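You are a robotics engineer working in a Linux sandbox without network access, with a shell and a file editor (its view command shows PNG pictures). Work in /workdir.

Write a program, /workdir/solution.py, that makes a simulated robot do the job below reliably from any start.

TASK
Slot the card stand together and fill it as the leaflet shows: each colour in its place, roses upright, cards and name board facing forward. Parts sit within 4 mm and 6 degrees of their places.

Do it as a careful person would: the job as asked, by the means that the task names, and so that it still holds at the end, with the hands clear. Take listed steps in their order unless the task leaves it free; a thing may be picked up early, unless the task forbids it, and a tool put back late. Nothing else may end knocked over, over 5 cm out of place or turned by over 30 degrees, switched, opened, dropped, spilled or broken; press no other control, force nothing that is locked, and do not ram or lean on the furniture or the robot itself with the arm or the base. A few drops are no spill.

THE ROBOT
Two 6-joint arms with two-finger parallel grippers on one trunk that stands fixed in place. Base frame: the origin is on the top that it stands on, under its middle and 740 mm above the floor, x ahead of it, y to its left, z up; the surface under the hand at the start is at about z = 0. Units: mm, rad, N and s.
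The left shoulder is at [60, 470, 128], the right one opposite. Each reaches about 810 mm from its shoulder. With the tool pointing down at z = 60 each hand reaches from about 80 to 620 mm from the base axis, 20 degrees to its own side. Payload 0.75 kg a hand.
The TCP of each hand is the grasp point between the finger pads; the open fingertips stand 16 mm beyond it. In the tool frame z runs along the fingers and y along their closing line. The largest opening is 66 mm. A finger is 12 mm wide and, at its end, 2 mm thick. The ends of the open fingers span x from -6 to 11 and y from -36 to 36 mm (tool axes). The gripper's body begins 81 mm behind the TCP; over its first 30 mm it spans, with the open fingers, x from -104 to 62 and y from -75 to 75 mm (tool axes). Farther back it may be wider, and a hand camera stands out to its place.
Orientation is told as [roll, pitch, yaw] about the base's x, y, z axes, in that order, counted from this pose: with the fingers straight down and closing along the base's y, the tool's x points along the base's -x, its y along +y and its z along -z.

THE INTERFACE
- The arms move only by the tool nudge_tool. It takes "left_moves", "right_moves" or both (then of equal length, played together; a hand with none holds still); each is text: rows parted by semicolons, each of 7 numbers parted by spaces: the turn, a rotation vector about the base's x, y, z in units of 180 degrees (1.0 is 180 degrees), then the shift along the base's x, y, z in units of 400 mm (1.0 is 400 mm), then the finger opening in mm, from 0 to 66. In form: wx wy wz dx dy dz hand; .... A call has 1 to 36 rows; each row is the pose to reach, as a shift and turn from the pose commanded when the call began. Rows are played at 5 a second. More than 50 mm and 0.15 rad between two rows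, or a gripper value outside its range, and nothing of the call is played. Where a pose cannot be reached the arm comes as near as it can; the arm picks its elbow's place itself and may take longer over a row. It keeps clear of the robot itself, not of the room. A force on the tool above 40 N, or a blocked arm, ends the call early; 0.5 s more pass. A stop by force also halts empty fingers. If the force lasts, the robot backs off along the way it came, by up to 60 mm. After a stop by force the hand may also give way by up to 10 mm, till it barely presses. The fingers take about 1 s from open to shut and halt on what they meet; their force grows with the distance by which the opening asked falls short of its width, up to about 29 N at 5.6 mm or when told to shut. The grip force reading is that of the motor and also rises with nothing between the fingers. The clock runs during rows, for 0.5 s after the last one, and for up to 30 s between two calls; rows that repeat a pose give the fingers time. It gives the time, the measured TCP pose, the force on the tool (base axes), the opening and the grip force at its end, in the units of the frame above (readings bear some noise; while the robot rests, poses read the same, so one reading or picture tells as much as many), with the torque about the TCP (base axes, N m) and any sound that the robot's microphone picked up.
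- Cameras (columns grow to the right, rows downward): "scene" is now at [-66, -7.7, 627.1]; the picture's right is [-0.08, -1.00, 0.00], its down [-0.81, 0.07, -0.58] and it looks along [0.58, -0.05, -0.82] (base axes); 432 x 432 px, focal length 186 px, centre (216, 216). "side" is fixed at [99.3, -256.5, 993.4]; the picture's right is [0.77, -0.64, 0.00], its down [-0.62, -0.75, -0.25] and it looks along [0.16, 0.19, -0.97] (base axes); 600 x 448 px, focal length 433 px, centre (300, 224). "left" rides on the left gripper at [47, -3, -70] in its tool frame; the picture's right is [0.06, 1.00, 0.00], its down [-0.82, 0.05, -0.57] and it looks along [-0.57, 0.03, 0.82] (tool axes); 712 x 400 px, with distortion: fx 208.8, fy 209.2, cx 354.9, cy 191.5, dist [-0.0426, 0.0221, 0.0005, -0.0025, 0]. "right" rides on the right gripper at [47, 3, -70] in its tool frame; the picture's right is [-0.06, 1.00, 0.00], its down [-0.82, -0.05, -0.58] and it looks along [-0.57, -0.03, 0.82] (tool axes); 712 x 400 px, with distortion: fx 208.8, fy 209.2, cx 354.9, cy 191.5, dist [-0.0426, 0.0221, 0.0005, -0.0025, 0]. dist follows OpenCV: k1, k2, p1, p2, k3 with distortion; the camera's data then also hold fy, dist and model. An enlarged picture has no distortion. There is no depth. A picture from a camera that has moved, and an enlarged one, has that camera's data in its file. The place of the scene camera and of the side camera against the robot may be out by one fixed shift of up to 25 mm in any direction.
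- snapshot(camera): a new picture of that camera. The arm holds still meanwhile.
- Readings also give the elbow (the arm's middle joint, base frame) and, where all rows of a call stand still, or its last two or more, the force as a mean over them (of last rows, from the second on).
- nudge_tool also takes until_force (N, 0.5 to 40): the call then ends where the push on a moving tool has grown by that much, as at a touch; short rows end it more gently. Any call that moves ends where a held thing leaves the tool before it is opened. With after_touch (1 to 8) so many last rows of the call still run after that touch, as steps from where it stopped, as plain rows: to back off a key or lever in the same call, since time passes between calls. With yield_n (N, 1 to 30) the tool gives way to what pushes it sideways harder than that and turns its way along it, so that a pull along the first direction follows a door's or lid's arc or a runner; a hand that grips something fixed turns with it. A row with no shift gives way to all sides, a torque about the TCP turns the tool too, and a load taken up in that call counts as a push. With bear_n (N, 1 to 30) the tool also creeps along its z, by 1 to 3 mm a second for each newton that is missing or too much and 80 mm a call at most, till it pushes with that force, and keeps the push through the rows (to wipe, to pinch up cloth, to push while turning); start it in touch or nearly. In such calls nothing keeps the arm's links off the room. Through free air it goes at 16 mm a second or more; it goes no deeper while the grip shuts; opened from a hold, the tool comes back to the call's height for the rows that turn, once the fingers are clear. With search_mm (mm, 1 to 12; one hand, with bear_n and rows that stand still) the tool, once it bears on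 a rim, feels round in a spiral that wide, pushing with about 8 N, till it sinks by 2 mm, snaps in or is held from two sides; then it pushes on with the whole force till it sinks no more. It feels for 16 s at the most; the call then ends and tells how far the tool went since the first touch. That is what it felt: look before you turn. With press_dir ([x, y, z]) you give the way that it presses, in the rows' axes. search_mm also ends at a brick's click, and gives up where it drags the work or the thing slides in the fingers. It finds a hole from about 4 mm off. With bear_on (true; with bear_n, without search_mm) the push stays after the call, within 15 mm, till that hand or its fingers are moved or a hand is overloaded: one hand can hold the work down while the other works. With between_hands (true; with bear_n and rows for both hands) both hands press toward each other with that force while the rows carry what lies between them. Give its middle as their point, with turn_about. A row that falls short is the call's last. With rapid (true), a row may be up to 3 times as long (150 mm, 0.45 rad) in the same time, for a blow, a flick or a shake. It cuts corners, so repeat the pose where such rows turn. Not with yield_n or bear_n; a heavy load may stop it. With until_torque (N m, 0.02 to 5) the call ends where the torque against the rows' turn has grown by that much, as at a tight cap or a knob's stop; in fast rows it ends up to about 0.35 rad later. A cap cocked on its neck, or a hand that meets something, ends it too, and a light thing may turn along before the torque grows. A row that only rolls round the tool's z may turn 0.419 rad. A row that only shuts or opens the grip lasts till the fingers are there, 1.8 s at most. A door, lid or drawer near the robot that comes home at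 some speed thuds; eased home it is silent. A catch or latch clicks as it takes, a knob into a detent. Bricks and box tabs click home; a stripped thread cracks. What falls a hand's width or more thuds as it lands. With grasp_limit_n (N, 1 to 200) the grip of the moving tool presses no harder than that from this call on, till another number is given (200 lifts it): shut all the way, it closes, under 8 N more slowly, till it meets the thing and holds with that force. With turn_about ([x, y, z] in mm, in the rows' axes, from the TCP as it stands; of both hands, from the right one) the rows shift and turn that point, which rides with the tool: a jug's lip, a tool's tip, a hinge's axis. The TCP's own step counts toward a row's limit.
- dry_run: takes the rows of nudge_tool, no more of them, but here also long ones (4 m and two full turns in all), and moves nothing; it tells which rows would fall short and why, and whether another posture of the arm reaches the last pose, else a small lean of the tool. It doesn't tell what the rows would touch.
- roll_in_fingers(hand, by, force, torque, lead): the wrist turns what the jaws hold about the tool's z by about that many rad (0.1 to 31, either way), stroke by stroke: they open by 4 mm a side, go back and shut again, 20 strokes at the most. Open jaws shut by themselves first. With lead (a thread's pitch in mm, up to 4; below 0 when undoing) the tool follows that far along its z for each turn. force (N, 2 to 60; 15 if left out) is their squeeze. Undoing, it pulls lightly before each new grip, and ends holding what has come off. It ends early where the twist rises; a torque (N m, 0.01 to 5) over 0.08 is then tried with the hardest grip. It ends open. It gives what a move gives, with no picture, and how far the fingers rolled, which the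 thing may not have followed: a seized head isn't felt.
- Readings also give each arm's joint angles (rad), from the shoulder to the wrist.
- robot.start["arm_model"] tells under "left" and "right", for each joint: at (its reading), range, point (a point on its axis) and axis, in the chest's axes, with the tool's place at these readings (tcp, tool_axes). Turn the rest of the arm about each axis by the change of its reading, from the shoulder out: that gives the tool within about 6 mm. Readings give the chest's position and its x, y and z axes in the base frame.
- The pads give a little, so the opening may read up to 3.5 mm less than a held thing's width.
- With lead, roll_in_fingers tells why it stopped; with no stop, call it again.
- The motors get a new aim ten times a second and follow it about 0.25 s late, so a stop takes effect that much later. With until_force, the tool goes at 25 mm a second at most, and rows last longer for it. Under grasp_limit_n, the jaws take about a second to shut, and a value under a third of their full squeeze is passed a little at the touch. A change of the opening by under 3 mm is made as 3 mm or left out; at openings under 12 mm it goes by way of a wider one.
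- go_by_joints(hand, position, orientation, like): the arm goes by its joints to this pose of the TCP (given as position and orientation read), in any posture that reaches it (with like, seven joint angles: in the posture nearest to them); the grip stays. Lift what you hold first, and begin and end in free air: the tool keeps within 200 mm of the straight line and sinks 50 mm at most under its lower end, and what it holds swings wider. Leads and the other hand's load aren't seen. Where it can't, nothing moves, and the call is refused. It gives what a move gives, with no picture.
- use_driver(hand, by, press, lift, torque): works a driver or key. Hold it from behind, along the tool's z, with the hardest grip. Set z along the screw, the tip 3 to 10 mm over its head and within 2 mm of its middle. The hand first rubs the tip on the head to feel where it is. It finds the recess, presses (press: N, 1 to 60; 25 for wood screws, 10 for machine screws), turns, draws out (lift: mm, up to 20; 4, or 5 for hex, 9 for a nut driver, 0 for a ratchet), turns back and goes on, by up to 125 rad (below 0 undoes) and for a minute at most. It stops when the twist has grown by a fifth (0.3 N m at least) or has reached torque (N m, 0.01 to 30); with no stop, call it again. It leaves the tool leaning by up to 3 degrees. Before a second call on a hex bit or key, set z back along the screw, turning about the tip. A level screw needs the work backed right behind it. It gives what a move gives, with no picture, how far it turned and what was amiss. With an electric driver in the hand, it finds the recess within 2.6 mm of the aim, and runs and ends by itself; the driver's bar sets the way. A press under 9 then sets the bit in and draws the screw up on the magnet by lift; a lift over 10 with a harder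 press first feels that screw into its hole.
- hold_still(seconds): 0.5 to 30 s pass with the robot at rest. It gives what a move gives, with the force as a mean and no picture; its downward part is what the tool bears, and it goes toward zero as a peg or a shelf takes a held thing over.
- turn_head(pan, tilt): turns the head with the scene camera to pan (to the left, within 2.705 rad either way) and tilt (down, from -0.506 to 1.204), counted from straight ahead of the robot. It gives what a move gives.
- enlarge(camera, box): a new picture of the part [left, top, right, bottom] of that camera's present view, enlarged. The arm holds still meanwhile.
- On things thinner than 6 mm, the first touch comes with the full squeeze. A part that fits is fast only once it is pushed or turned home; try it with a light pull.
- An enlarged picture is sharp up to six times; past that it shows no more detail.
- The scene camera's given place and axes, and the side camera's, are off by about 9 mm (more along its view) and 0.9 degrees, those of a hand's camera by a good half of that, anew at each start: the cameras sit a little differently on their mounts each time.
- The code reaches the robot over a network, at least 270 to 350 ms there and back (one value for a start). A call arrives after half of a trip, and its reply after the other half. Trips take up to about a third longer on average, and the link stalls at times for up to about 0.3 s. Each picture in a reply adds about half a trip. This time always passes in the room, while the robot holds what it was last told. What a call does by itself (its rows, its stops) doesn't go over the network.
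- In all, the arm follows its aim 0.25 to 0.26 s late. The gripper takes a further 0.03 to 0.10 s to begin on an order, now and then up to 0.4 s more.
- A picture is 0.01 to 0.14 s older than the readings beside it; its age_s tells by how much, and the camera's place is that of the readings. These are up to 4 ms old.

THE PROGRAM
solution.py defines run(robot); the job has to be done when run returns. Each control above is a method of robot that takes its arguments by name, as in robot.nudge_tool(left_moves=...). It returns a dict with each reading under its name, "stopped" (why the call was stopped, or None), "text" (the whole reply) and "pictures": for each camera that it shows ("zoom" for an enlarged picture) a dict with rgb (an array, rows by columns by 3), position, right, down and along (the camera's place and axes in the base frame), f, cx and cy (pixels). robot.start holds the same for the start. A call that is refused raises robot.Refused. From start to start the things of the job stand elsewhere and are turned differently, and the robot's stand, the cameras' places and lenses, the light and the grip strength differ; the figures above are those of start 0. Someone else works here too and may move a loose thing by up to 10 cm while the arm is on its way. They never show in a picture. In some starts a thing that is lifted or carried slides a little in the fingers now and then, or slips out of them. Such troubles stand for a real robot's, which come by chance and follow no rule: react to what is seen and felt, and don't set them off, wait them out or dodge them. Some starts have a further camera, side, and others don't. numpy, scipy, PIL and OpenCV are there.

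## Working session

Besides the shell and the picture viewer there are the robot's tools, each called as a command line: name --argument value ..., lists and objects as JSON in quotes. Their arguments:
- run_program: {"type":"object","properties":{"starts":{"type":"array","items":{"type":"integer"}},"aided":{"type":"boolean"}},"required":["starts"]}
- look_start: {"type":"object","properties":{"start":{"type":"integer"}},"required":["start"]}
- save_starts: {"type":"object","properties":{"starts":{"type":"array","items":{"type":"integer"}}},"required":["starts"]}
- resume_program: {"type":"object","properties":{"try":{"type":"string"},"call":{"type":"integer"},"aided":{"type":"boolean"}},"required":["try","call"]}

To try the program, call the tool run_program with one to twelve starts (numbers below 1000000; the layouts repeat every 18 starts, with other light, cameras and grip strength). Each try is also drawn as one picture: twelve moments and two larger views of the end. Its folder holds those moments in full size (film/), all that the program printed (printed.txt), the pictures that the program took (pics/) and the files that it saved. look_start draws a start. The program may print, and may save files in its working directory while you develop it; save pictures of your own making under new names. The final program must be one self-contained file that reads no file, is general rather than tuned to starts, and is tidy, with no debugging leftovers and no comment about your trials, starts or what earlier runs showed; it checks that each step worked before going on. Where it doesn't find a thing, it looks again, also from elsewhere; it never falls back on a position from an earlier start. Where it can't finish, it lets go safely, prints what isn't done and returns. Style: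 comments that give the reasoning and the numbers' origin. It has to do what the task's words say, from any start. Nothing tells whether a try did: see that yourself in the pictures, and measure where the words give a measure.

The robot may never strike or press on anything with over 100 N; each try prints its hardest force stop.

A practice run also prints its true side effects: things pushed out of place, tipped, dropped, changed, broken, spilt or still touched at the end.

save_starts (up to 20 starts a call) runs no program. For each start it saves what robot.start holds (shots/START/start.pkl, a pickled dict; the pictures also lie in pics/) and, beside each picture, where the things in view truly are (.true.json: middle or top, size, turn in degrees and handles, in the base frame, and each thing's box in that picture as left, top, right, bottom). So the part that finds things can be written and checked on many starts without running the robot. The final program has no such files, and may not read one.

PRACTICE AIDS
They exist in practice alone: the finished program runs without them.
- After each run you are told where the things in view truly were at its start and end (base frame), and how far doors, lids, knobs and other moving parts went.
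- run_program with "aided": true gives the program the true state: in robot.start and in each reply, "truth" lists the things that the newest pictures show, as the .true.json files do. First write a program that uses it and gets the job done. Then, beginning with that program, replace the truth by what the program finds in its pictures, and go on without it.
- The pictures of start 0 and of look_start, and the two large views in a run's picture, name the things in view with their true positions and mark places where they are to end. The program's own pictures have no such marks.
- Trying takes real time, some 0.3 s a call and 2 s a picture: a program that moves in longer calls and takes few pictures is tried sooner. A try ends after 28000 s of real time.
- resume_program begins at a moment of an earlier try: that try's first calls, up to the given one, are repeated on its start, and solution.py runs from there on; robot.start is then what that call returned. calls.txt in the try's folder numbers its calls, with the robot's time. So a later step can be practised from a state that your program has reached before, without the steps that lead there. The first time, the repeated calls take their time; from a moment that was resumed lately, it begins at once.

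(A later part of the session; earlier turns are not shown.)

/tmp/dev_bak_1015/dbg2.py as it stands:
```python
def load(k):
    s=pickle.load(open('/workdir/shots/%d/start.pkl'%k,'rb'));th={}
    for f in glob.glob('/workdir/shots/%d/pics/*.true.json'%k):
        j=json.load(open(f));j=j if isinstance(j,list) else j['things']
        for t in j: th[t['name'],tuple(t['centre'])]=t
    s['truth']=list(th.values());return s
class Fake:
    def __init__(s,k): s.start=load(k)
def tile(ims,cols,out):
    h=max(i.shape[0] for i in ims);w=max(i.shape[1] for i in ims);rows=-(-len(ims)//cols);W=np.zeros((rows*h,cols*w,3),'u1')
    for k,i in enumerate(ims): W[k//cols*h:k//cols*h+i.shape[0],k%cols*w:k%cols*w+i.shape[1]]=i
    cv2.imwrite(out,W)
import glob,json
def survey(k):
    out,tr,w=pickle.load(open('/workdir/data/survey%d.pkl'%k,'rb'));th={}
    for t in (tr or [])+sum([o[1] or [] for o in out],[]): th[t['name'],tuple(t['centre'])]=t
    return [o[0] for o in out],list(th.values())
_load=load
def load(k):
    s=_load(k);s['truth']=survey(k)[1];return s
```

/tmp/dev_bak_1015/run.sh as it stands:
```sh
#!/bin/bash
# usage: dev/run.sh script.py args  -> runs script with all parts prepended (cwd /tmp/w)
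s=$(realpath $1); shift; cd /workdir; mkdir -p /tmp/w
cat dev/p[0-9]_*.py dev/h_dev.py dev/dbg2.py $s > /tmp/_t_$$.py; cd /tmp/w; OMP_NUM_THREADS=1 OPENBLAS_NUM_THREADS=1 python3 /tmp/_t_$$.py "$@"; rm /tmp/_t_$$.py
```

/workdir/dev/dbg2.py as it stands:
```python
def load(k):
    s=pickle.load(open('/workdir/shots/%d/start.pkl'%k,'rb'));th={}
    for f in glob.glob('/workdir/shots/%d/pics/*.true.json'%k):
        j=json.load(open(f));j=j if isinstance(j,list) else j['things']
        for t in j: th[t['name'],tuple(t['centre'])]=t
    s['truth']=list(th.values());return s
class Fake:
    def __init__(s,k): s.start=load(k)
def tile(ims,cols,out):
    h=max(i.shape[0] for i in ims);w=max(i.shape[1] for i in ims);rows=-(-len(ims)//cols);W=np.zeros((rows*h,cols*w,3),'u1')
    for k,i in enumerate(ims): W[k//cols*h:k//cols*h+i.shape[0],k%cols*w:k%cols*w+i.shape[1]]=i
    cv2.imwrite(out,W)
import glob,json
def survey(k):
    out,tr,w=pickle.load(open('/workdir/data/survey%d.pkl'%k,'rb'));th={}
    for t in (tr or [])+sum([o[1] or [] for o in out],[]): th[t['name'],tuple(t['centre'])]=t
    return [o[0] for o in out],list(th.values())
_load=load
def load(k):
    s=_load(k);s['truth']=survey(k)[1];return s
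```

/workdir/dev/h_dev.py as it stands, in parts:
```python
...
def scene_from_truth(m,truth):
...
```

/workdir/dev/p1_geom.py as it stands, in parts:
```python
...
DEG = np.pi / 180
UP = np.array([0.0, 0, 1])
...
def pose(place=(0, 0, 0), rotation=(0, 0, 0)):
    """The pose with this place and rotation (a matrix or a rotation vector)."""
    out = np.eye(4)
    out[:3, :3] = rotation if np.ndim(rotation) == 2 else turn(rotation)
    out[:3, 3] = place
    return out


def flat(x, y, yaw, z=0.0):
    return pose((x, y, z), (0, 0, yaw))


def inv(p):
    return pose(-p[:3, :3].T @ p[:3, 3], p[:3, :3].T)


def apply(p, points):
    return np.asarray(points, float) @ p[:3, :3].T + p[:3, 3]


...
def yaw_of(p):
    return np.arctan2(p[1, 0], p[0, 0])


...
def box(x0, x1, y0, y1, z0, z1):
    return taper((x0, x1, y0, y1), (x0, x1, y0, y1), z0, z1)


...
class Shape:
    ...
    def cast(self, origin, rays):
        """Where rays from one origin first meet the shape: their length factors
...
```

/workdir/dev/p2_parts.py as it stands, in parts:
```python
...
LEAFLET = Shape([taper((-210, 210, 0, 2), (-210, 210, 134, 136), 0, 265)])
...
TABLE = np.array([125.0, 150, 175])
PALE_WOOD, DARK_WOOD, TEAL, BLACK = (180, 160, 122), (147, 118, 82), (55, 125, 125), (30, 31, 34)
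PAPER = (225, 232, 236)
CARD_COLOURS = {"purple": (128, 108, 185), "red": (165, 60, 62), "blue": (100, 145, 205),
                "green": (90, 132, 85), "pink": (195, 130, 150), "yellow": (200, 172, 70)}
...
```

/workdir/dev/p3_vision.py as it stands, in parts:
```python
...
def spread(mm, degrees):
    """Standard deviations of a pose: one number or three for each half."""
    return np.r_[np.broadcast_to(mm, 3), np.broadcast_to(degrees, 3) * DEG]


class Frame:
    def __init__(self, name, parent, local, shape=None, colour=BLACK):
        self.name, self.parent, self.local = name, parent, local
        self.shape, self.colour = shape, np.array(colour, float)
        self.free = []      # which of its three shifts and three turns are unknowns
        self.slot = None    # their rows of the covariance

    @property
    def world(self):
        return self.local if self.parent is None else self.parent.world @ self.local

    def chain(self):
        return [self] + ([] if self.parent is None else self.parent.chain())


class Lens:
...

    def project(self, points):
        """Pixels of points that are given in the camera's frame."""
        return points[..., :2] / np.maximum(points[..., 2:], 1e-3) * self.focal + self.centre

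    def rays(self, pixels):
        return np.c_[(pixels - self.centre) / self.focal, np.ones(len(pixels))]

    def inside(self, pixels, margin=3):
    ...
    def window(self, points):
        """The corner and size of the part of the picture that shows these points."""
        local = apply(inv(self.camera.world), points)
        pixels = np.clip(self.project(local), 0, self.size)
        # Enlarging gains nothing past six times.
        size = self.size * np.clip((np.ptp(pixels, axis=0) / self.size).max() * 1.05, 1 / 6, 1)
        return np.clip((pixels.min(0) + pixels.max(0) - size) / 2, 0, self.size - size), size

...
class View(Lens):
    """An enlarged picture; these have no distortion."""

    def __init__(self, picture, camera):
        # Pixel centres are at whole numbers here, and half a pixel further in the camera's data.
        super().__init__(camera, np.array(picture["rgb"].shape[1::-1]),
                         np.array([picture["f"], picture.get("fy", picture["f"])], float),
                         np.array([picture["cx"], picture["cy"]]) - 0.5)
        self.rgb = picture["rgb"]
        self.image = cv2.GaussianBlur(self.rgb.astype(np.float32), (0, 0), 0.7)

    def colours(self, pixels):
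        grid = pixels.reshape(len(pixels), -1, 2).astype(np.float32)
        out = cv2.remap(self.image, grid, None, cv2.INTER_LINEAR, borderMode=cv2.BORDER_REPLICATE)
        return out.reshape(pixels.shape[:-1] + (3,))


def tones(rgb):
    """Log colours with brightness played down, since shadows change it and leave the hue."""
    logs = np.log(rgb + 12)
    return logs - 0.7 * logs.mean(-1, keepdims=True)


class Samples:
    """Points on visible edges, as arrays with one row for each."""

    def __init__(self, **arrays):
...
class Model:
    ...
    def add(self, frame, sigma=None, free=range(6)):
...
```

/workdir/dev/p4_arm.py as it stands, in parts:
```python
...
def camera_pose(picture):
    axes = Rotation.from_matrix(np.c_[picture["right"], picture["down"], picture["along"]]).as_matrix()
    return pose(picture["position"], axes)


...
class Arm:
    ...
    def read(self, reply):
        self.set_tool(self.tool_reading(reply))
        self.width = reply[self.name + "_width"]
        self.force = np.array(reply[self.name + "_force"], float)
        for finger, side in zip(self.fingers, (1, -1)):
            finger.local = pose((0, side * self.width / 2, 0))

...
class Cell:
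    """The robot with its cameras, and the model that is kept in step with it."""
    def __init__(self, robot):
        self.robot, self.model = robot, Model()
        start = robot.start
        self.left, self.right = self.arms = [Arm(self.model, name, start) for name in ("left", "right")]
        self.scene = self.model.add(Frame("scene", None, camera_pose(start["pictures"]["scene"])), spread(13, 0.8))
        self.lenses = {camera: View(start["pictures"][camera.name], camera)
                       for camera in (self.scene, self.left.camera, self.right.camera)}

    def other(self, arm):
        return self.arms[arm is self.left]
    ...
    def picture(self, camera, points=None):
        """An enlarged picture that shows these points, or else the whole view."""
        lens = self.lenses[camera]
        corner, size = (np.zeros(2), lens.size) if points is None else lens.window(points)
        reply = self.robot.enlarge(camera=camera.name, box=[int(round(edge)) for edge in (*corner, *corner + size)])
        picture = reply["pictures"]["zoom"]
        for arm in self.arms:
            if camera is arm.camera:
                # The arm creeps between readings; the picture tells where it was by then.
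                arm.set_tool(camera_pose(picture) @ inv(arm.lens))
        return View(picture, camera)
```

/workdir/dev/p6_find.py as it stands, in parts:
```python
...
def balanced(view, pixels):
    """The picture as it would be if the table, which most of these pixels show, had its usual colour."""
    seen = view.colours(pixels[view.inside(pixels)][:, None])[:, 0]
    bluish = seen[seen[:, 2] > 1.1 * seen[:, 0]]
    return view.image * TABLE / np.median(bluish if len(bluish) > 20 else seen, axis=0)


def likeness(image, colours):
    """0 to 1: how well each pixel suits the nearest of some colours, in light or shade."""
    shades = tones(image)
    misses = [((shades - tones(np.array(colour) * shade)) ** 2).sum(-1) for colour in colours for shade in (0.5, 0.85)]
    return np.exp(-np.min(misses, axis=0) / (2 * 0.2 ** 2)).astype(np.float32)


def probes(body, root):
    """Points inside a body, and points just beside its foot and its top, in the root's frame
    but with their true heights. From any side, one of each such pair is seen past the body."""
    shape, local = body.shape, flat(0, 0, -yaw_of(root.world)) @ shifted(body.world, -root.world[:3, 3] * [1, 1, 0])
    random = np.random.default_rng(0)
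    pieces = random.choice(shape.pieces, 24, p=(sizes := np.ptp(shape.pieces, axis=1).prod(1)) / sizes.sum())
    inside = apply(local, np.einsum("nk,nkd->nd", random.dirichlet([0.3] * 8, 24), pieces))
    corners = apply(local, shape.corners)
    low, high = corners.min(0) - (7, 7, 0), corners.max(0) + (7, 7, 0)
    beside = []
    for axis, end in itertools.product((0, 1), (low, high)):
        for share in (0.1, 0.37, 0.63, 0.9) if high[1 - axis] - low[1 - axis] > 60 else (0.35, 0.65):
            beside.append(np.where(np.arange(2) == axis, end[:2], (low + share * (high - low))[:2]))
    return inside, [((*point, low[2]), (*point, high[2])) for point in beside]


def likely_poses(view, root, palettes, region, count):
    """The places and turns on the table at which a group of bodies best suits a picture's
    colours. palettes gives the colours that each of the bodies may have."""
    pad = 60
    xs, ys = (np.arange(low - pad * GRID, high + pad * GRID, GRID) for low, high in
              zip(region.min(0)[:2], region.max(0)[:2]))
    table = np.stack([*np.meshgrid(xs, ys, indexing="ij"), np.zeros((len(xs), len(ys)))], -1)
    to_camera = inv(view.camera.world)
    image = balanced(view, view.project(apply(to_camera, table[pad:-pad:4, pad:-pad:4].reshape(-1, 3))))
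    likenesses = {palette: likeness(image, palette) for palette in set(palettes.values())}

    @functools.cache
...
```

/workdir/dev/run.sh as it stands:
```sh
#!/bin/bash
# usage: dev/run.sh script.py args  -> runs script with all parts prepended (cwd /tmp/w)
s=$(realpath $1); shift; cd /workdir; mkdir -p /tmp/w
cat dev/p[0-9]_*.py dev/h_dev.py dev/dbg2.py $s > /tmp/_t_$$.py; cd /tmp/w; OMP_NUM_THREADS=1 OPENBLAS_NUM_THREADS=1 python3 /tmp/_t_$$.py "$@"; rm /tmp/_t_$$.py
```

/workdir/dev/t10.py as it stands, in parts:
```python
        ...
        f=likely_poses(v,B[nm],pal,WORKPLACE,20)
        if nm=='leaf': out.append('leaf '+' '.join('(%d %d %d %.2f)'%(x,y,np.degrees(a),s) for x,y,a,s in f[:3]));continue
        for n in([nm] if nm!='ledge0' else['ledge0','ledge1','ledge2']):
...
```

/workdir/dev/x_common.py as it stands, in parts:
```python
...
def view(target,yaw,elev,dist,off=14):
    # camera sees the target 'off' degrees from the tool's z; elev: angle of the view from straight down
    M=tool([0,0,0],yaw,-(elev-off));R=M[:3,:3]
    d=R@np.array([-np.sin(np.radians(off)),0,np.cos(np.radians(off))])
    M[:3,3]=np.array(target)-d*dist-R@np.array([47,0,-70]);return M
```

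```bash
cd /workdir; python3 - <<'E'
s=open('dev/p6_find.py').read()
a=s.index('def likeness');b=s.index('def probes')
s=s[:a]+'''def unlike(rgb, colour):
    """How far pixels are from a colour as it looks anywhere between shade and full light."""
    shades = tones(rgb)
    return np.sqrt(np.min([((shades - tones(np.array(colour) * light)) ** 2).sum(-1)
                           for light in (0.45, 0.65, 1.0)], axis=0))


def likeness(image, colours):
    """0 to 1: the odds that a pixel shows one of these colours, not the table or something else."""
    odds, table = (np.exp(-(np.min([unlike(image, colour) for colour in palette], axis=0) / 0.09) ** 2 / 2)
                   for palette in (colours, [TABLE]))
    return (odds / (odds + table + 0.08)).astype(np.float32)


'''+s[b:]
open('dev/p6_find.py','w').write(s)
s=open('dev/dbg2.py').read()
s+='''
def leaf_truth(k):
    for f in glob.glob('/workdir/shots/%d/pics/*.true.json'%k):
        for t in json.load(open(f))['things']:
            if t['name']=='card stand leaflet': return flat(t['centre'][0],t['centre'][1],t['yaw']*DEG)@pose((0,-96.5,0))
'''
open('dev/dbg2.py','w').write(s)
s=open('dev/t10.py').read()
s=s.replace("if nm=='leaf': out.append('leaf '+' '.join('(%d %d %d %.2f)'%(x,y,np.degrees(a),s) for x,y,a,s in f[:3]));continue","if nm=='leaf' and leaf_truth(k) is None: out.append('leaf '+' '.join('(%d %d %d %.2f)'%(x,y,np.degrees(a),s) for x,y,a,s in f[:1]));continue\n        if nm=='leaf': lf.local=leaf_truth(k)")
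open('dev/t10.py','w').write(s)
E
(dev/run.sh dev/t10.py 0 1 2 3 4 5 6 7 8 & dev/run.sh dev/t10.py 9 10 11 12 13 14 15 16 17; wait) | sort -n
```

```text
Traceback (most recent call last):
  File "/tmp/_t_3232.py", line 1414, in <module>
    f=likely_poses(v,B[nm],pal,WORKPLACE,20)
  File "/tmp/_t_3232.py", line 1305, in likely_poses
    score -= 0.6 * sum(np.minimum(under(palette, foot), under(palette, top))
                   ~~~^^^^^^^^^^^^^^^^^^^^^^^^^^^^^^^^^^^^^^^^^^^^^^^^^^^^^^
ValueError: operands could not be broadcast together with shapes (180,260) (0,260) 
Traceback (most recent call last):
  File "/tmp/_t_3231.py", line 1414, in <module>
    f=likely_poses(v,B[nm],pal,WORKPLACE,20)
  File "/tmp/_t_3231.py", line 1305, in likely_poses
    score -= 0.6 * sum(np.minimum(under(palette, foot), under(palette, top))
                   ~~~^^^^^^^^^^^^^^^^^^^^^^^^^^^^^^^^^^^^^^^^^^^^^^^^^^^^^^
ValueError: operands could not be broadcast together with shapes (180,260) (0,260) 
```

```bash
cd /workdir; sed -i 's/    pad = 60$/    pad = 70/' dev/p6_find.py; (dev/run.sh dev/t10.py 0 1 2 3 4 5 6 7 8 & dev/run.sh dev/t10.py 9 10 11 12 13 14 15 16 17; wait) 2>&1| sort -n | cut -c1-250
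```

```text
0 3.6s ba #0 14/1 0.86 | pb #0 13/4 0.79 | bb #0 22/1 0.54 | cb #0 10/1 0.47 | le #0 23/1 0.89 | le #1 25/1 0.86 | le #4 23/1 0.84 | leaf (604 -112 52 0.73)
1 3.4s ba #0 6/2 0.89 | pb #1 4/1 0.80 | bb #0 14/1 0.50 | cb #0 9/1 0.48 | le #0 10/2 0.89 | le #1 10/1 0.89 | le #2 7/0 0.88 | leaf (584 -264 108 0.75)
2 3.3s ba #0 8/1 0.85 | pb #3 9/5 0.77 | bb #0 8/1 0.55 | cb #0 11/0 0.50 | le #0 7/1 0.88 | le #2 11/2 0.87 | le #3 17/1 0.86 | leaf (632 -100 76 0.71)
3 3.2s ba #0 9/1 0.91 | pb #0 9/1 0.79 | bb #0 18/1 0.48 | cb #0 13/1 0.46 | le #1 6/0 0.87 | le #2 1/0 0.85 | le #7 6/3 0.80 | leaf (572 -228 104 0.70)
4 3.2s ba #0 19/1 0.91 | pb #1 24/5 0.81 | bb #0 14/2 0.59 | cb #0 19/0 0.51 | le #1 19/0 0.87 | le #3 26/0 0.85 | le #5 29/1 0.81 | leaf (496 -212 268 0.68)
5 3.2s ba #0 7/3 0.89 | pb #0 15/3 0.80 | bb #0 7/3 0.54 | cb #0 7/0 0.50 | le #1 8/0 0.88 | le #4 8/0 0.86 | le #2 9/2 0.87 | leaf (588 -364 108 0.69)
6 3.2s ba #12 35/1 0.75 | pb #0 29/0 0.77 | bb #0 17/1 0.53 | cb #8 28/4 0.46 | le #8 13/3 0.81 | le #4 9/1 0.83 | le #2 12/2 0.86 | leaf (628 -244 116 0.72)
7 3.1s ba #0 20/0 0.87 | pb #0 29/2 0.79 | bb #0 24/2 0.55 | cb #0 26/2 0.43 | le #4 20/2 0.84 | le #8 24/2 0.79 | le #0 18/3 0.87 | leaf (616 -144 116 0.70)
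8 3.3s ba #0 19/0 0.84 | pb #0 3/7 0.79 | bb #0 24/2 0.56 | cb #0 10/2 0.44 | le #4 33/2 0.83 | le #1 27/2 0.88 | le #7 30/2 0.82 | leaf (580 -124 112 0.71)
9 3.5s ba #0 18/1 0.84 | pb #0 32/2 0.78 | bb #0 17/3 0.49 | cb #2 20/1 0.45 | le #1 19/2 0.88 | le #2 18/0 0.87 | le #6 20/0 0.83 | leaf (608 -176 108 0.72)
10 3.3s ba #0 19/3 0.91 | pb #0 24/2 0.81 | bb #0 22/4 0.55 | cb #0 11/1 0.48 | le #1 22/0 0.88 | le #3 12/2 0.84 | le #0 16/2 0.88 | le NONE
11 3.3s ba #0 26/1 0.89 | pb #6 38/9 0.72 | bb #0 27/1 0.57 | cb #2 23/2 0.45 | le #1 21/1 0.88 | le #1 45/6 0.88 | le #2 28/0 0.88 | leaf (568 -244 112 0.70)
12 3.2s ba #0 21/1 0.91 | pb #0 12/3 0.81 | bb #0 15/4 0.55 | cb #0 18/0 0.48 | le #5 14/2 0.83 | le #0 20/0 0.87 | le #1 23/1 0.87 | le NONE
13 3.3s ba #0 22/1 0.89 | pb #0 17/1 0.79 | bb #0 40/0 0.59 | cb #0 26/0 0.46 | le #4 16/2 0.87 | le #1 18/0 0.87 | le #0 18/1 0.89 | le NONE
14 3.1s ba #0 18/0 0.91 | pb #0 31/3 0.82 | bb #0 32/4 0.57 | cb #0 22/4 0.44 | le #2 20/0 0.86 | le #1 14/2 0.86 | le #0 18/0 0.87 | leaf (540 -60 116 0.72)
15 3.2s ba #0 16/2 0.89 | pb #1 9/3 0.79 | bb #0 9/1 0.47 | cb #0 17/1 0.46 | le #1 24/0 0.84 | le #4 23/2 0.81 | le NONE | leaf (580 -332 108 0.66)
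16 3.2s ba #0 13/0 0.91 | pb #1 15/3 0.79 | bb #0 25/1 0.63 | cb #0 13/2 0.48 | le #1 13/1 0.87 | le #7 16/0 0.76 | le #7 41/1 0.76 | leaf (584 -256 116 0.73)
17 3.1s ba #0 11/2 0.90 | pb #2 11/1 0.79 | bb #0 17/3 0.46 | cb #0 6/0 0.47 | le #3 13/1 0.86 | le #0 16/1 0.88 | le #5 17/2 0.85 | leaf (564 -332 112 0.71)
```

```bash
cd /workdir; cat > /tmp/v3.py <<'E'
ims=[]
for k in map(int,sys.argv[1:]):
    r=Fake(k);c=Cell(r);P,T=survey(k);v=View(P[0],c.scene)
    g=np.mgrid[-60:660:16,-560:480:16,0:1].reshape(3,-1).T
    im=balanced(v,v.project(apply(inv(c.scene.world),g)))
    L=lambda p:cv2.cvtColor((likeness(im,p)*255).astype('u1'),cv2.COLOR_GRAY2BGR)
    ims+=[i[40:360] for i in[np.clip(im,0,255).astype('u1')[...,::-1],L((PALE_WOOD,DARK_WOOD)),L(tuple(CARD_COLOURS.values())),L((PAPER,))]]
tile(ims,4,'/tmp/w/o.png')
E
dev/run.sh /tmp/v3.py 6 11 15
```

```text
(no output)
```

View /tmp/w/o.png

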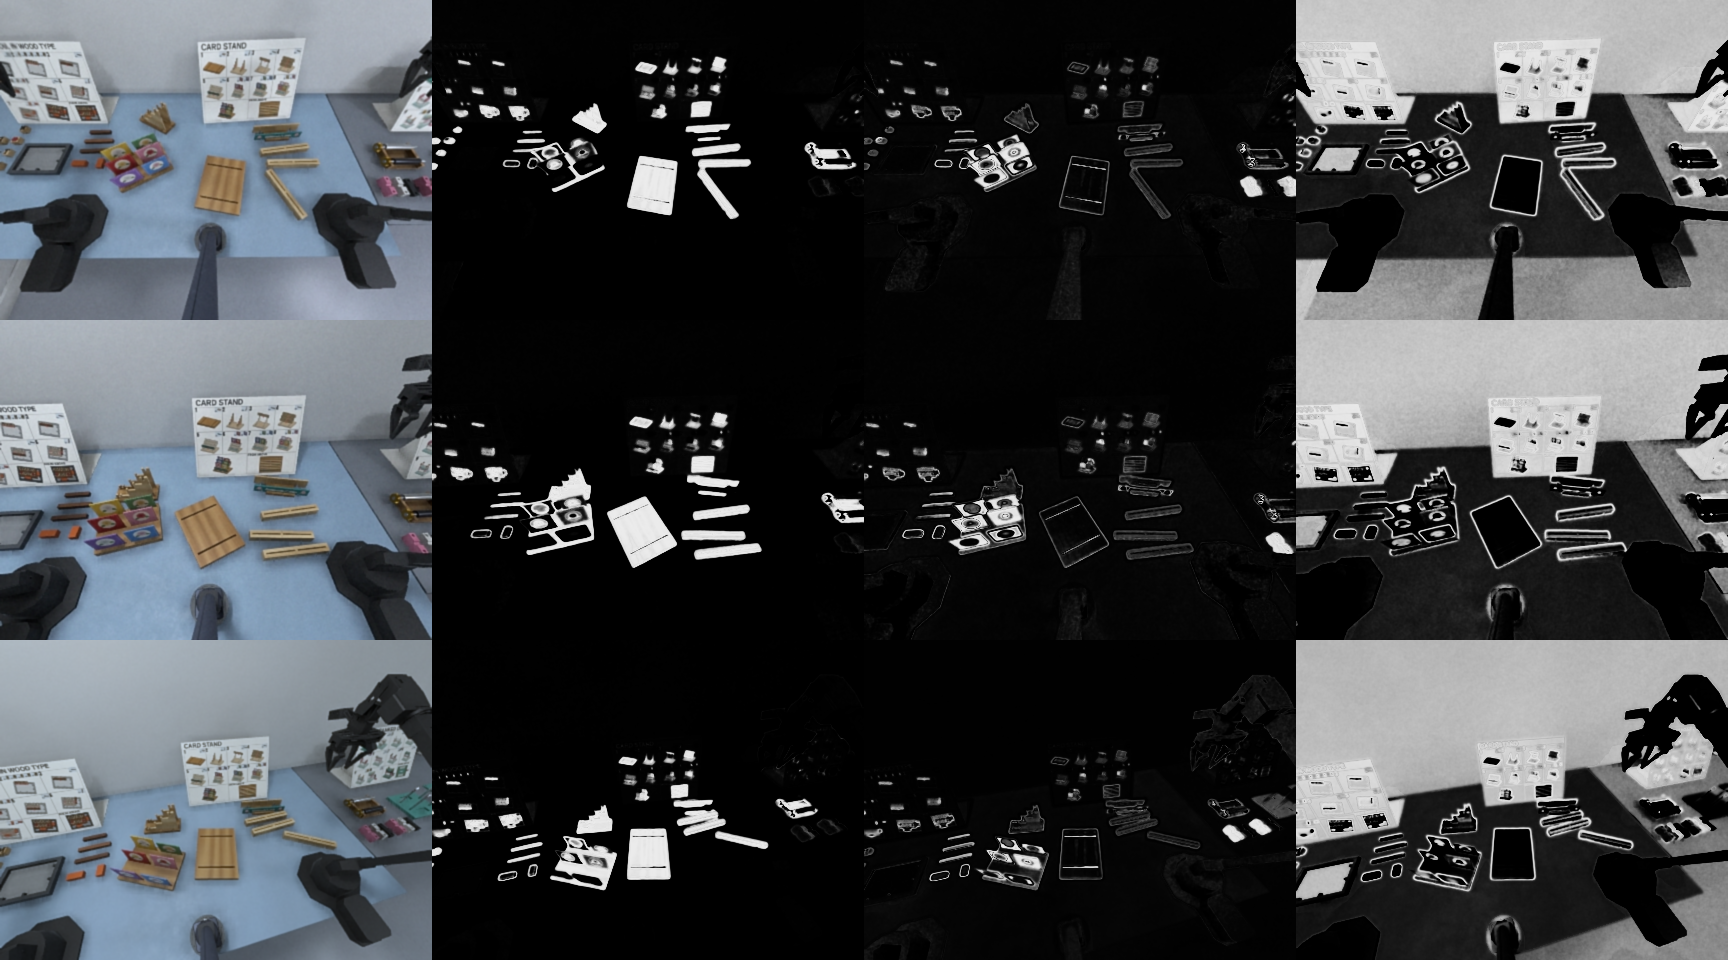

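```bash
cd /workdir; python3 - <<'E'
s=open('dev/p3_vision.py').read()
s=s.replace('''    """An enlarged picture; these have no distortion."""

    def __init__(self, picture, camera):''','''    """An enlarged picture; these have no distortion. The gain takes out its colour cast."""

    def __init__(self, picture, camera, gain=1):''')
s=s.replace('''        self.image = cv2.GaussianBlur(self.rgb.astype(np.float32), (0, 0), 0.7)
''','''        self.image = cv2.GaussianBlur((self.rgb * gain).astype(np.float32), (0, 0), 0.7)
''')
s=s.replace('''        return out.reshape(pixels.shape[:-1] + (3,))

''','''        return out.reshape(pixels.shape[:-1] + (3,))

    def gain(self):
        """What would give the table its usual colour; it is the bluest thing in the workplace."""
        points = apply(inv(self.camera.world), np.mgrid[0:600:12, -450:450:12, 0:1].reshape(3, -1).T)
        pixels = self.project(points)
        seen = self.colours(pixels[self.inside(pixels) & (points[:, 2] > 0), None])[:, 0]
        seen = seen[seen[:, 2] > 0.6 * np.percentile(seen[:, 2], 80)]
        blueness = seen[:, 2] / (seen[:, 0] + 1)
        return TABLE / np.median(seen[blueness >= np.percentile(blueness, 30)], axis=0)

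''')
s=s.replace('''    def project(self, points):
        """Pixels of points that are given in the camera's frame."""
        return points[..., :2] / np.maximum(points[..., 2:], 1e-3) * self.focal + self.centre
''','''    def project(self, points):
        """Pixels of points that are given in the camera's frame."""
        return points[..., :2] / np.maximum(points[..., 2:], 1e-3) * self.focal + self.centre

    def pixels(self, points):
        return self.project(apply(inv(self.camera.world), points))
''')
s=s.replace('''        local = apply(inv(self.camera.world), points)
        pixels = np.clip(self.project(local), 0, self.size)
''','''        pixels = np.clip(self.pixels(points), 0, self.size)
''')
s=s.replace('''        points = apply(inv(self.camera.world), np.mgrid[0:600:12, -450:450:12, 0:1].reshape(3, -1).T)
        pixels = self.project(points)
        seen = self.colours(pixels[self.inside(pixels) & (points[:, 2] > 0), None])[:, 0]
''','''        pixels = self.pixels(np.mgrid[0:600:12, -450:450:12, 0:1].reshape(3, -1).T)
        seen = self.colours(pixels[self.inside(pixels), None])[:, 0]
''')
s=s.replace('''    def chain(self):
        return [self] + ([] if self.parent is None else self.parent.chain())
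''','''    @property
    def corners(self):
        return apply(self.world, self.shape.corners)

    def chain(self):
        return [self] + ([] if self.parent is None else self.parent.chain())
''')
open('dev/p3_vision.py','w').write(s)
s=open('dev/p4_arm.py').read()
s=s.replace('''        self.scene = self.model.add(Frame("scene", None, camera_pose(start["pictures"]["scene"])), spread(13, 0.8))''','''        self.scene = self.model.add(Frame("scene", None, camera_pose(start["pictures"]["scene"])),
                                    spread((13, 13, 20), 0.8))''')
s=s.replace('''                       for camera in (self.scene, self.left.camera, self.right.camera)}
''','''                       for camera in (self.scene, self.left.camera, self.right.camera)}
        self.gains = {camera: view.gain() for camera, view in self.lenses.items()}
''')
s=s.replace("        return View(picture, camera)","        return View(picture, camera, self.gains[camera])")
open('dev/p4_arm.py','w').write(s)
E
cat > dev/p6_find.py <<'E'


# ----------------------------------------------------------------------------
# Finding things: a coarse search of the table by colour, then the fit to edges
# ----------------------------------------------------------------------------

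GRID = 4.0      # mm between the places that are tried
YAW_STEP = 4    # degrees; leaves the end of a ledge 4 mm off at most
WORKPLACE = box(-60, 660, -560, 480, 0, 0)      # what either hand can reach
UNSEEN = 0.3    # the likeness of what is hidden
WOODS = (PALE_WOOD, DARK_WOOD)


def unlike(rgb, colour):
    """How far pixels are from a colour as it looks anywhere between shade and full light."""
    shades = tones(rgb)
    return np.sqrt(np.min([((shades - tones(np.array(colour) * light)) ** 2).sum(-1)
                           for light in (0.45, 0.65, 1.0)], axis=0))


def likeness(image, colours):
    """0 to 1: the odds that a pixel shows one of these colours, not the table or something else."""
    # From light to light, a colour scatters by about 0.05 on this scale.
    odds, table = (np.exp(-(np.min([unlike(image, colour) for colour in palette], axis=0) / 0.09) ** 2 / 2)
                   for palette in (colours, [TABLE]))
    return (odds / (odds + table + 0.08)).astype(np.float32)


def covered(view, pieces):
    """The pixels of a view that show these pieces."""
    mask = np.zeros(view.image.shape[:2], np.uint8)
    for piece in apply(inv(view.camera.world), pieces):
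        if piece[:, 2].min() > 10:
            cv2.fillConvexPoly(mask, cv2.convexHull(view.project(piece).round().astype(np.int32)), 1)
    return mask > 0


def probes(bodies, random):
    """In the frame of the first body: points inside each, and pairs of points just beside the
    foot and the top of them all. From any side, one of each pair is seen past the bodies."""
    inside, corners = [], []
    for body in bodies:
        local, sizes = inv(bodies[0].world) @ body.world, np.ptp(body.shape.pieces, axis=1).prod(1)
        pieces = random.choice(body.shape.pieces, 12 + 36 // len(bodies), p=sizes / sizes.sum())
        inside.append(apply(local, np.einsum("nk,nkd->nd", random.dirichlet([0.3] * 8, len(pieces)), pieces)))
        corners.append(apply(local, body.shape.corners))
    low, high = np.min(corners, (0, 1)), np.max(corners, (0, 1))
    # Until the camera's height is known, things may look 6 % larger than they are.
    margin = (5 + 0.03 * (high - low)) * [1, 1, 0]
    low, high = low - margin, high + margin
    beside = []
    for axis, end in itertools.product((0, 1), (low, high)):
        for share in (0.1, 0.37, 0.63, 0.9) if high[1 - axis] - low[1 - axis] > 60 else (0.35, 0.65):
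            point = np.where(np.arange(2) == axis, end[:2], (low + share * (high - low))[:2])
            beside.append([(*point, low[2]), (*point, high[2])])
    return inside, np.array(beside)


def likely_poses(views, bodies, palettes, known, region, yaws, count):
    """The places and turns on the table at which a group of bodies, with a palette of colours
    for each, best suits some pictures. The known pieces hide what lies behind them."""
    pad = 72    # the leaflet's probes reach this many cells from its origin
    xs, ys = (np.arange(low - pad * GRID, high + pad * GRID, GRID) for low, high in
              zip(region.min(0)[:2], region.max(0)[:2]))
    table = np.stack([*np.meshgrid(xs, ys, indexing="ij"), np.zeros((len(xs), len(ys)))], -1)
    hidden = [covered(view, known) for view in views]

    @functools.cache
    def maps(palette):
        return [np.where(mask, np.float32(np.nan), likeness(view.image, palette)) for view, mask in zip(views, hidden)]

    @functools.cache
    def level(palette, height):
        seen = np.array([cv2.remap(image, view.pixels(table + UP * height).astype(np.float32), None,
                                   cv2.INTER_LINEAR, borderValue=np.nan) for view, image in zip(views, maps(palette))])
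        return ((np.nansum(seen, 0) + 0.01 * UNSEEN) / (np.isfinite(seen).sum(0) + 0.01)).astype(np.float32)

    def under(palette, point):
        i, j = np.round(point[:2] / GRID).astype(int) + pad
        return level(palette, round(point[2] / 8) * 8)[i:len(xs) - 2 * pad + i, j:len(ys) - 2 * pad + j]

    inside, beside = probes(bodies, np.random.default_rng(0))
    every = tuple(set(itertools.chain(*palettes)))
    peaks = []
    for yaw in np.arange(*yaws, YAW_STEP) * DEG:
        turned = flat(0, 0, yaw)
        score = sum(under(palette, point) for palette, points in zip(palettes, inside)
                    for point in apply(turned, points)) / sum(map(len, inside))
        score -= 0.6 * sum(np.minimum(under(every, foot), under(every, top))
                           for foot, top in apply(turned, beside)) / len(beside)
        tops = np.argwhere(score >= cv2.dilate(score, np.ones((7, 7))))
        tops = tops[np.argsort(-score[tuple(tops.T)])[:count]]
        peaks += [(score[i, j], xs[i + pad], ys[j + pad], yaw) for i, j in tops]
    found = []
    for score, x, y, yaw in sorted(peaks, reverse=True):
        if len(found) < count and all(np.hypot(x - other[0], y - other[1]) > 20 or np.cos(yaw - other[2]) < 0.95
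                                      for other in found):
            found.append((x, y, yaw, score))
    return found
E
cat > dev/t10.py <<'E'
for k in map(int,sys.argv[1:]):
    r=Fake(k);c=Cell(r);B,kit=scene_from_truth(c.model,r.start['truth']);P,T=survey(k);vs=[View(p,c.scene,c.gains[c.scene]) for p in P[1:7]]
    lf=c.model.add(Frame('leaf',None,flat(0,0,0),LEAFLET,PAPER));B['leaf']=lf
    cards=tuple(CARD_COLOURS.values());out=[];t0=time.process_time()
    for nm,pal,yaws in(('base',{B['base']:WOODS},(0,180)),('pb',{B[n]:WOODS for n in('pb','panel0','panel1')},(0,360)),('bb',{B['bb']:WOODS,B['board']:(TEAL,),B['rail']:WOODS},(0,360)),
        ('cb',{B['cb']:WOODS,**{B[n]:cards for n in CARD_COLOURS}},(0,180)),('ledge0',{B['ledge0']:WOODS},(0,180)),('leaf',{lf:(PAPER,)},(-130,-50))):
        f=likely_poses(vs,list(pal),list(pal.values()),np.zeros((0,8,3)),WORKPLACE,yaws,20);sym=180 if yaws[1]==180 else 360
        if nm=='leaf' and leaf_truth(k) is None: out.append('leaf '+' '.join('(%d %d %d %.2f)'%(x,y,np.degrees(a),s) for x,y,a,s in f[:1]));continue
        if nm=='leaf': lf.local=leaf_truth(k)
        for n in([nm] if nm!='ledge0' else['ledge0','ledge1','ledge2']):
            w=B[n].world;e=[(np.hypot(x-w[0,3],y-w[1,3]),abs((np.degrees(a-yaw_of(w))+sym/2)%sym-sym/2)) for x,y,a,s in f]
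            i=next((i for i,(d,a) in enumerate(e) if d<50 and a<10),None)
            out.append('%s %s'%(n[:2],'NONE' if i is None else '#%d %d/%d %.2f'%(i,*e[i],f[i][3])))
    print(k,'%.1fs'%(time.process_time()-t0),' | '.join(out))
E
(dev/run.sh dev/t10.py 0 1 2 3 4 5 6 7 8 & dev/run.sh dev/t10.py 9 10 11 12 13 14 15 16 17; wait) 2>&1| sort -n | cut -c1-250
```

```text
0 9.8s ba #0 14/1 0.91 | pb #0 13/4 0.90 | bb #0 14/5 0.58 | cb #0 11/1 0.55 | le #1 18/1 0.89 | le #2 21/1 0.88 | le #0 31/1 0.89 | leaf (556 -284 -54 0.66)
1 8.8s ba #0 13/2 0.90 | pb #0 16/3 0.90 | bb #0 10/3 0.63 | cb #1 10/3 0.54 | le #1 6/2 0.90 | le #3 8/1 0.90 | le #0 12/0 0.91 | leaf (480 -128 -126 0.66)
2 8.9s ba #0 8/1 0.89 | pb #0 9/1 0.90 | bb #0 4/5 0.68 | cb #0 14/0 0.50 | le #1 7/1 0.89 | le #2 11/2 0.89 | le #0 20/1 0.90 | leaf (516 -284 -62 0.63)
3 9.2s ba #0 9/3 0.91 | pb #0 7/7 0.90 | bb #1 6/1 0.60 | cb #0 13/1 0.57 | le #0 5/0 0.90 | le #2 5/0 0.89 | le #4 10/3 0.84 | leaf (564 -296 -58 0.66)
4 9.2s ba #0 23/1 0.91 | pb #0 16/2 0.90 | bb #0 23/6 0.64 | cb #0 26/0 0.54 | le #4 23/0 0.86 | le #3 26/0 0.87 | le #2 33/1 0.88 | leaf (544 -220 -54 0.62)
5 9.4s ba #0 5/1 0.91 | pb #0 13/3 0.90 | bb #0 16/3 0.64 | cb #1 1/4 0.53 | le #1 6/0 0.89 | le #3 13/0 0.88 | le #0 9/2 0.90 | leaf (556 -392 -62 0.65)
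6 9.7s ba #0 13/0 0.87 | pb #3 38/8 0.87 | bb #0 21/1 0.64 | cb #19 27/4 0.45 | le #3 5/1 0.87 | le #4 7/3 0.85 | le #0 11/2 0.90 | leaf (488 -100 -114 0.63)
7 9.7s ba #0 20/0 0.91 | pb #1 27/2 0.89 | bb #1 25/2 0.62 | cb #0 17/2 0.52 | le #1 20/1 0.90 | le #1 39/6 0.90 | le #0 18/1 0.90 | leaf (508 0 -114 0.61)
8 9.0s ba #0 19/0 0.91 | pb #1 1/5 0.89 | bb #0 31/2 0.63 | cb #0 10/2 0.55 | le #3 30/2 0.88 | le #1 23/2 0.89 | le #4 34/1 0.86 | leaf (492 -96 -118 0.69)
9 10.2s ba #0 22/0 0.91 | pb #1 27/2 0.88 | bb #0 19/3 0.64 | cb #2 21/1 0.51 | le #3 17/2 0.87 | le #1 22/0 0.88 | le #0 20/0 0.91 | leaf (596 -224 -54 0.66)
10 9.0s ba #0 10/2 0.91 | pb #0 27/2 0.89 | bb #0 24/4 0.62 | cb #0 13/5 0.58 | le #2 17/0 0.87 | le #4 15/2 0.84 | le #1 16/2 0.89 | le #2 36/3 0.64
11 8.8s ba #0 27/1 0.91 | pb #2 46/3 0.83 | bb #0 28/1 0.63 | cb #2 23/2 0.49 | le #4 21/3 0.85 | le #2 24/2 0.88 | le #1 28/0 0.90 | leaf (544 -280 -54 0.67)
12 8.8s ba #0 25/3 0.90 | pb #0 20/3 0.89 | bb #0 20/8 0.66 | cb #0 35/4 0.57 | le #4 15/2 0.86 | le #1 20/0 0.88 | le #0 23/1 0.90 | le #5 13/5 0.60
13 8.8s ba #0 26/1 0.91 | pb #3 26/7 0.86 | bb #0 16/0 0.64 | cb #0 12/4 0.51 | le #1 18/1 0.88 | le #3 23/0 0.88 | le #0 26/1 0.89 | le #9 15/6 0.62
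14 9.4s ba #0 18/4 0.91 | pb #0 26/0 0.90 | bb #1 19/4 0.61 | cb #0 40/0 0.56 | le #2 8/0 0.87 | le #0 14/2 0.88 | le #1 18/0 0.88 | leaf (420 64 -118 0.65)
15 9.3s ba #0 16/2 0.90 | pb #0 11/4 0.90 | bb NONE | cb #0 45/1 0.55 | le #1 27/0 0.89 | le #2 27/2 0.87 | le #5 19/1 0.84 | leaf (552 -356 -62 0.66)
16 9.6s ba #0 18/0 0.91 | pb #0 20/3 0.90 | bb #0 8/1 0.60 | cb NONE | le #1 6/3 0.88 | le #3 7/0 0.81 | le #3 48/1 0.81 | leaf (472 -104 -126 0.63)
17 9.1s ba #0 11/2 0.91 | pb #0 15/1 0.90 | bb #1 17/1 0.58 | cb #0 2/4 0.58 | le #1 10/1 0.90 | le #2 16/3 0.89 | le #0 17/2 0.90 | leaf (484 -252 -82 0.69)
```

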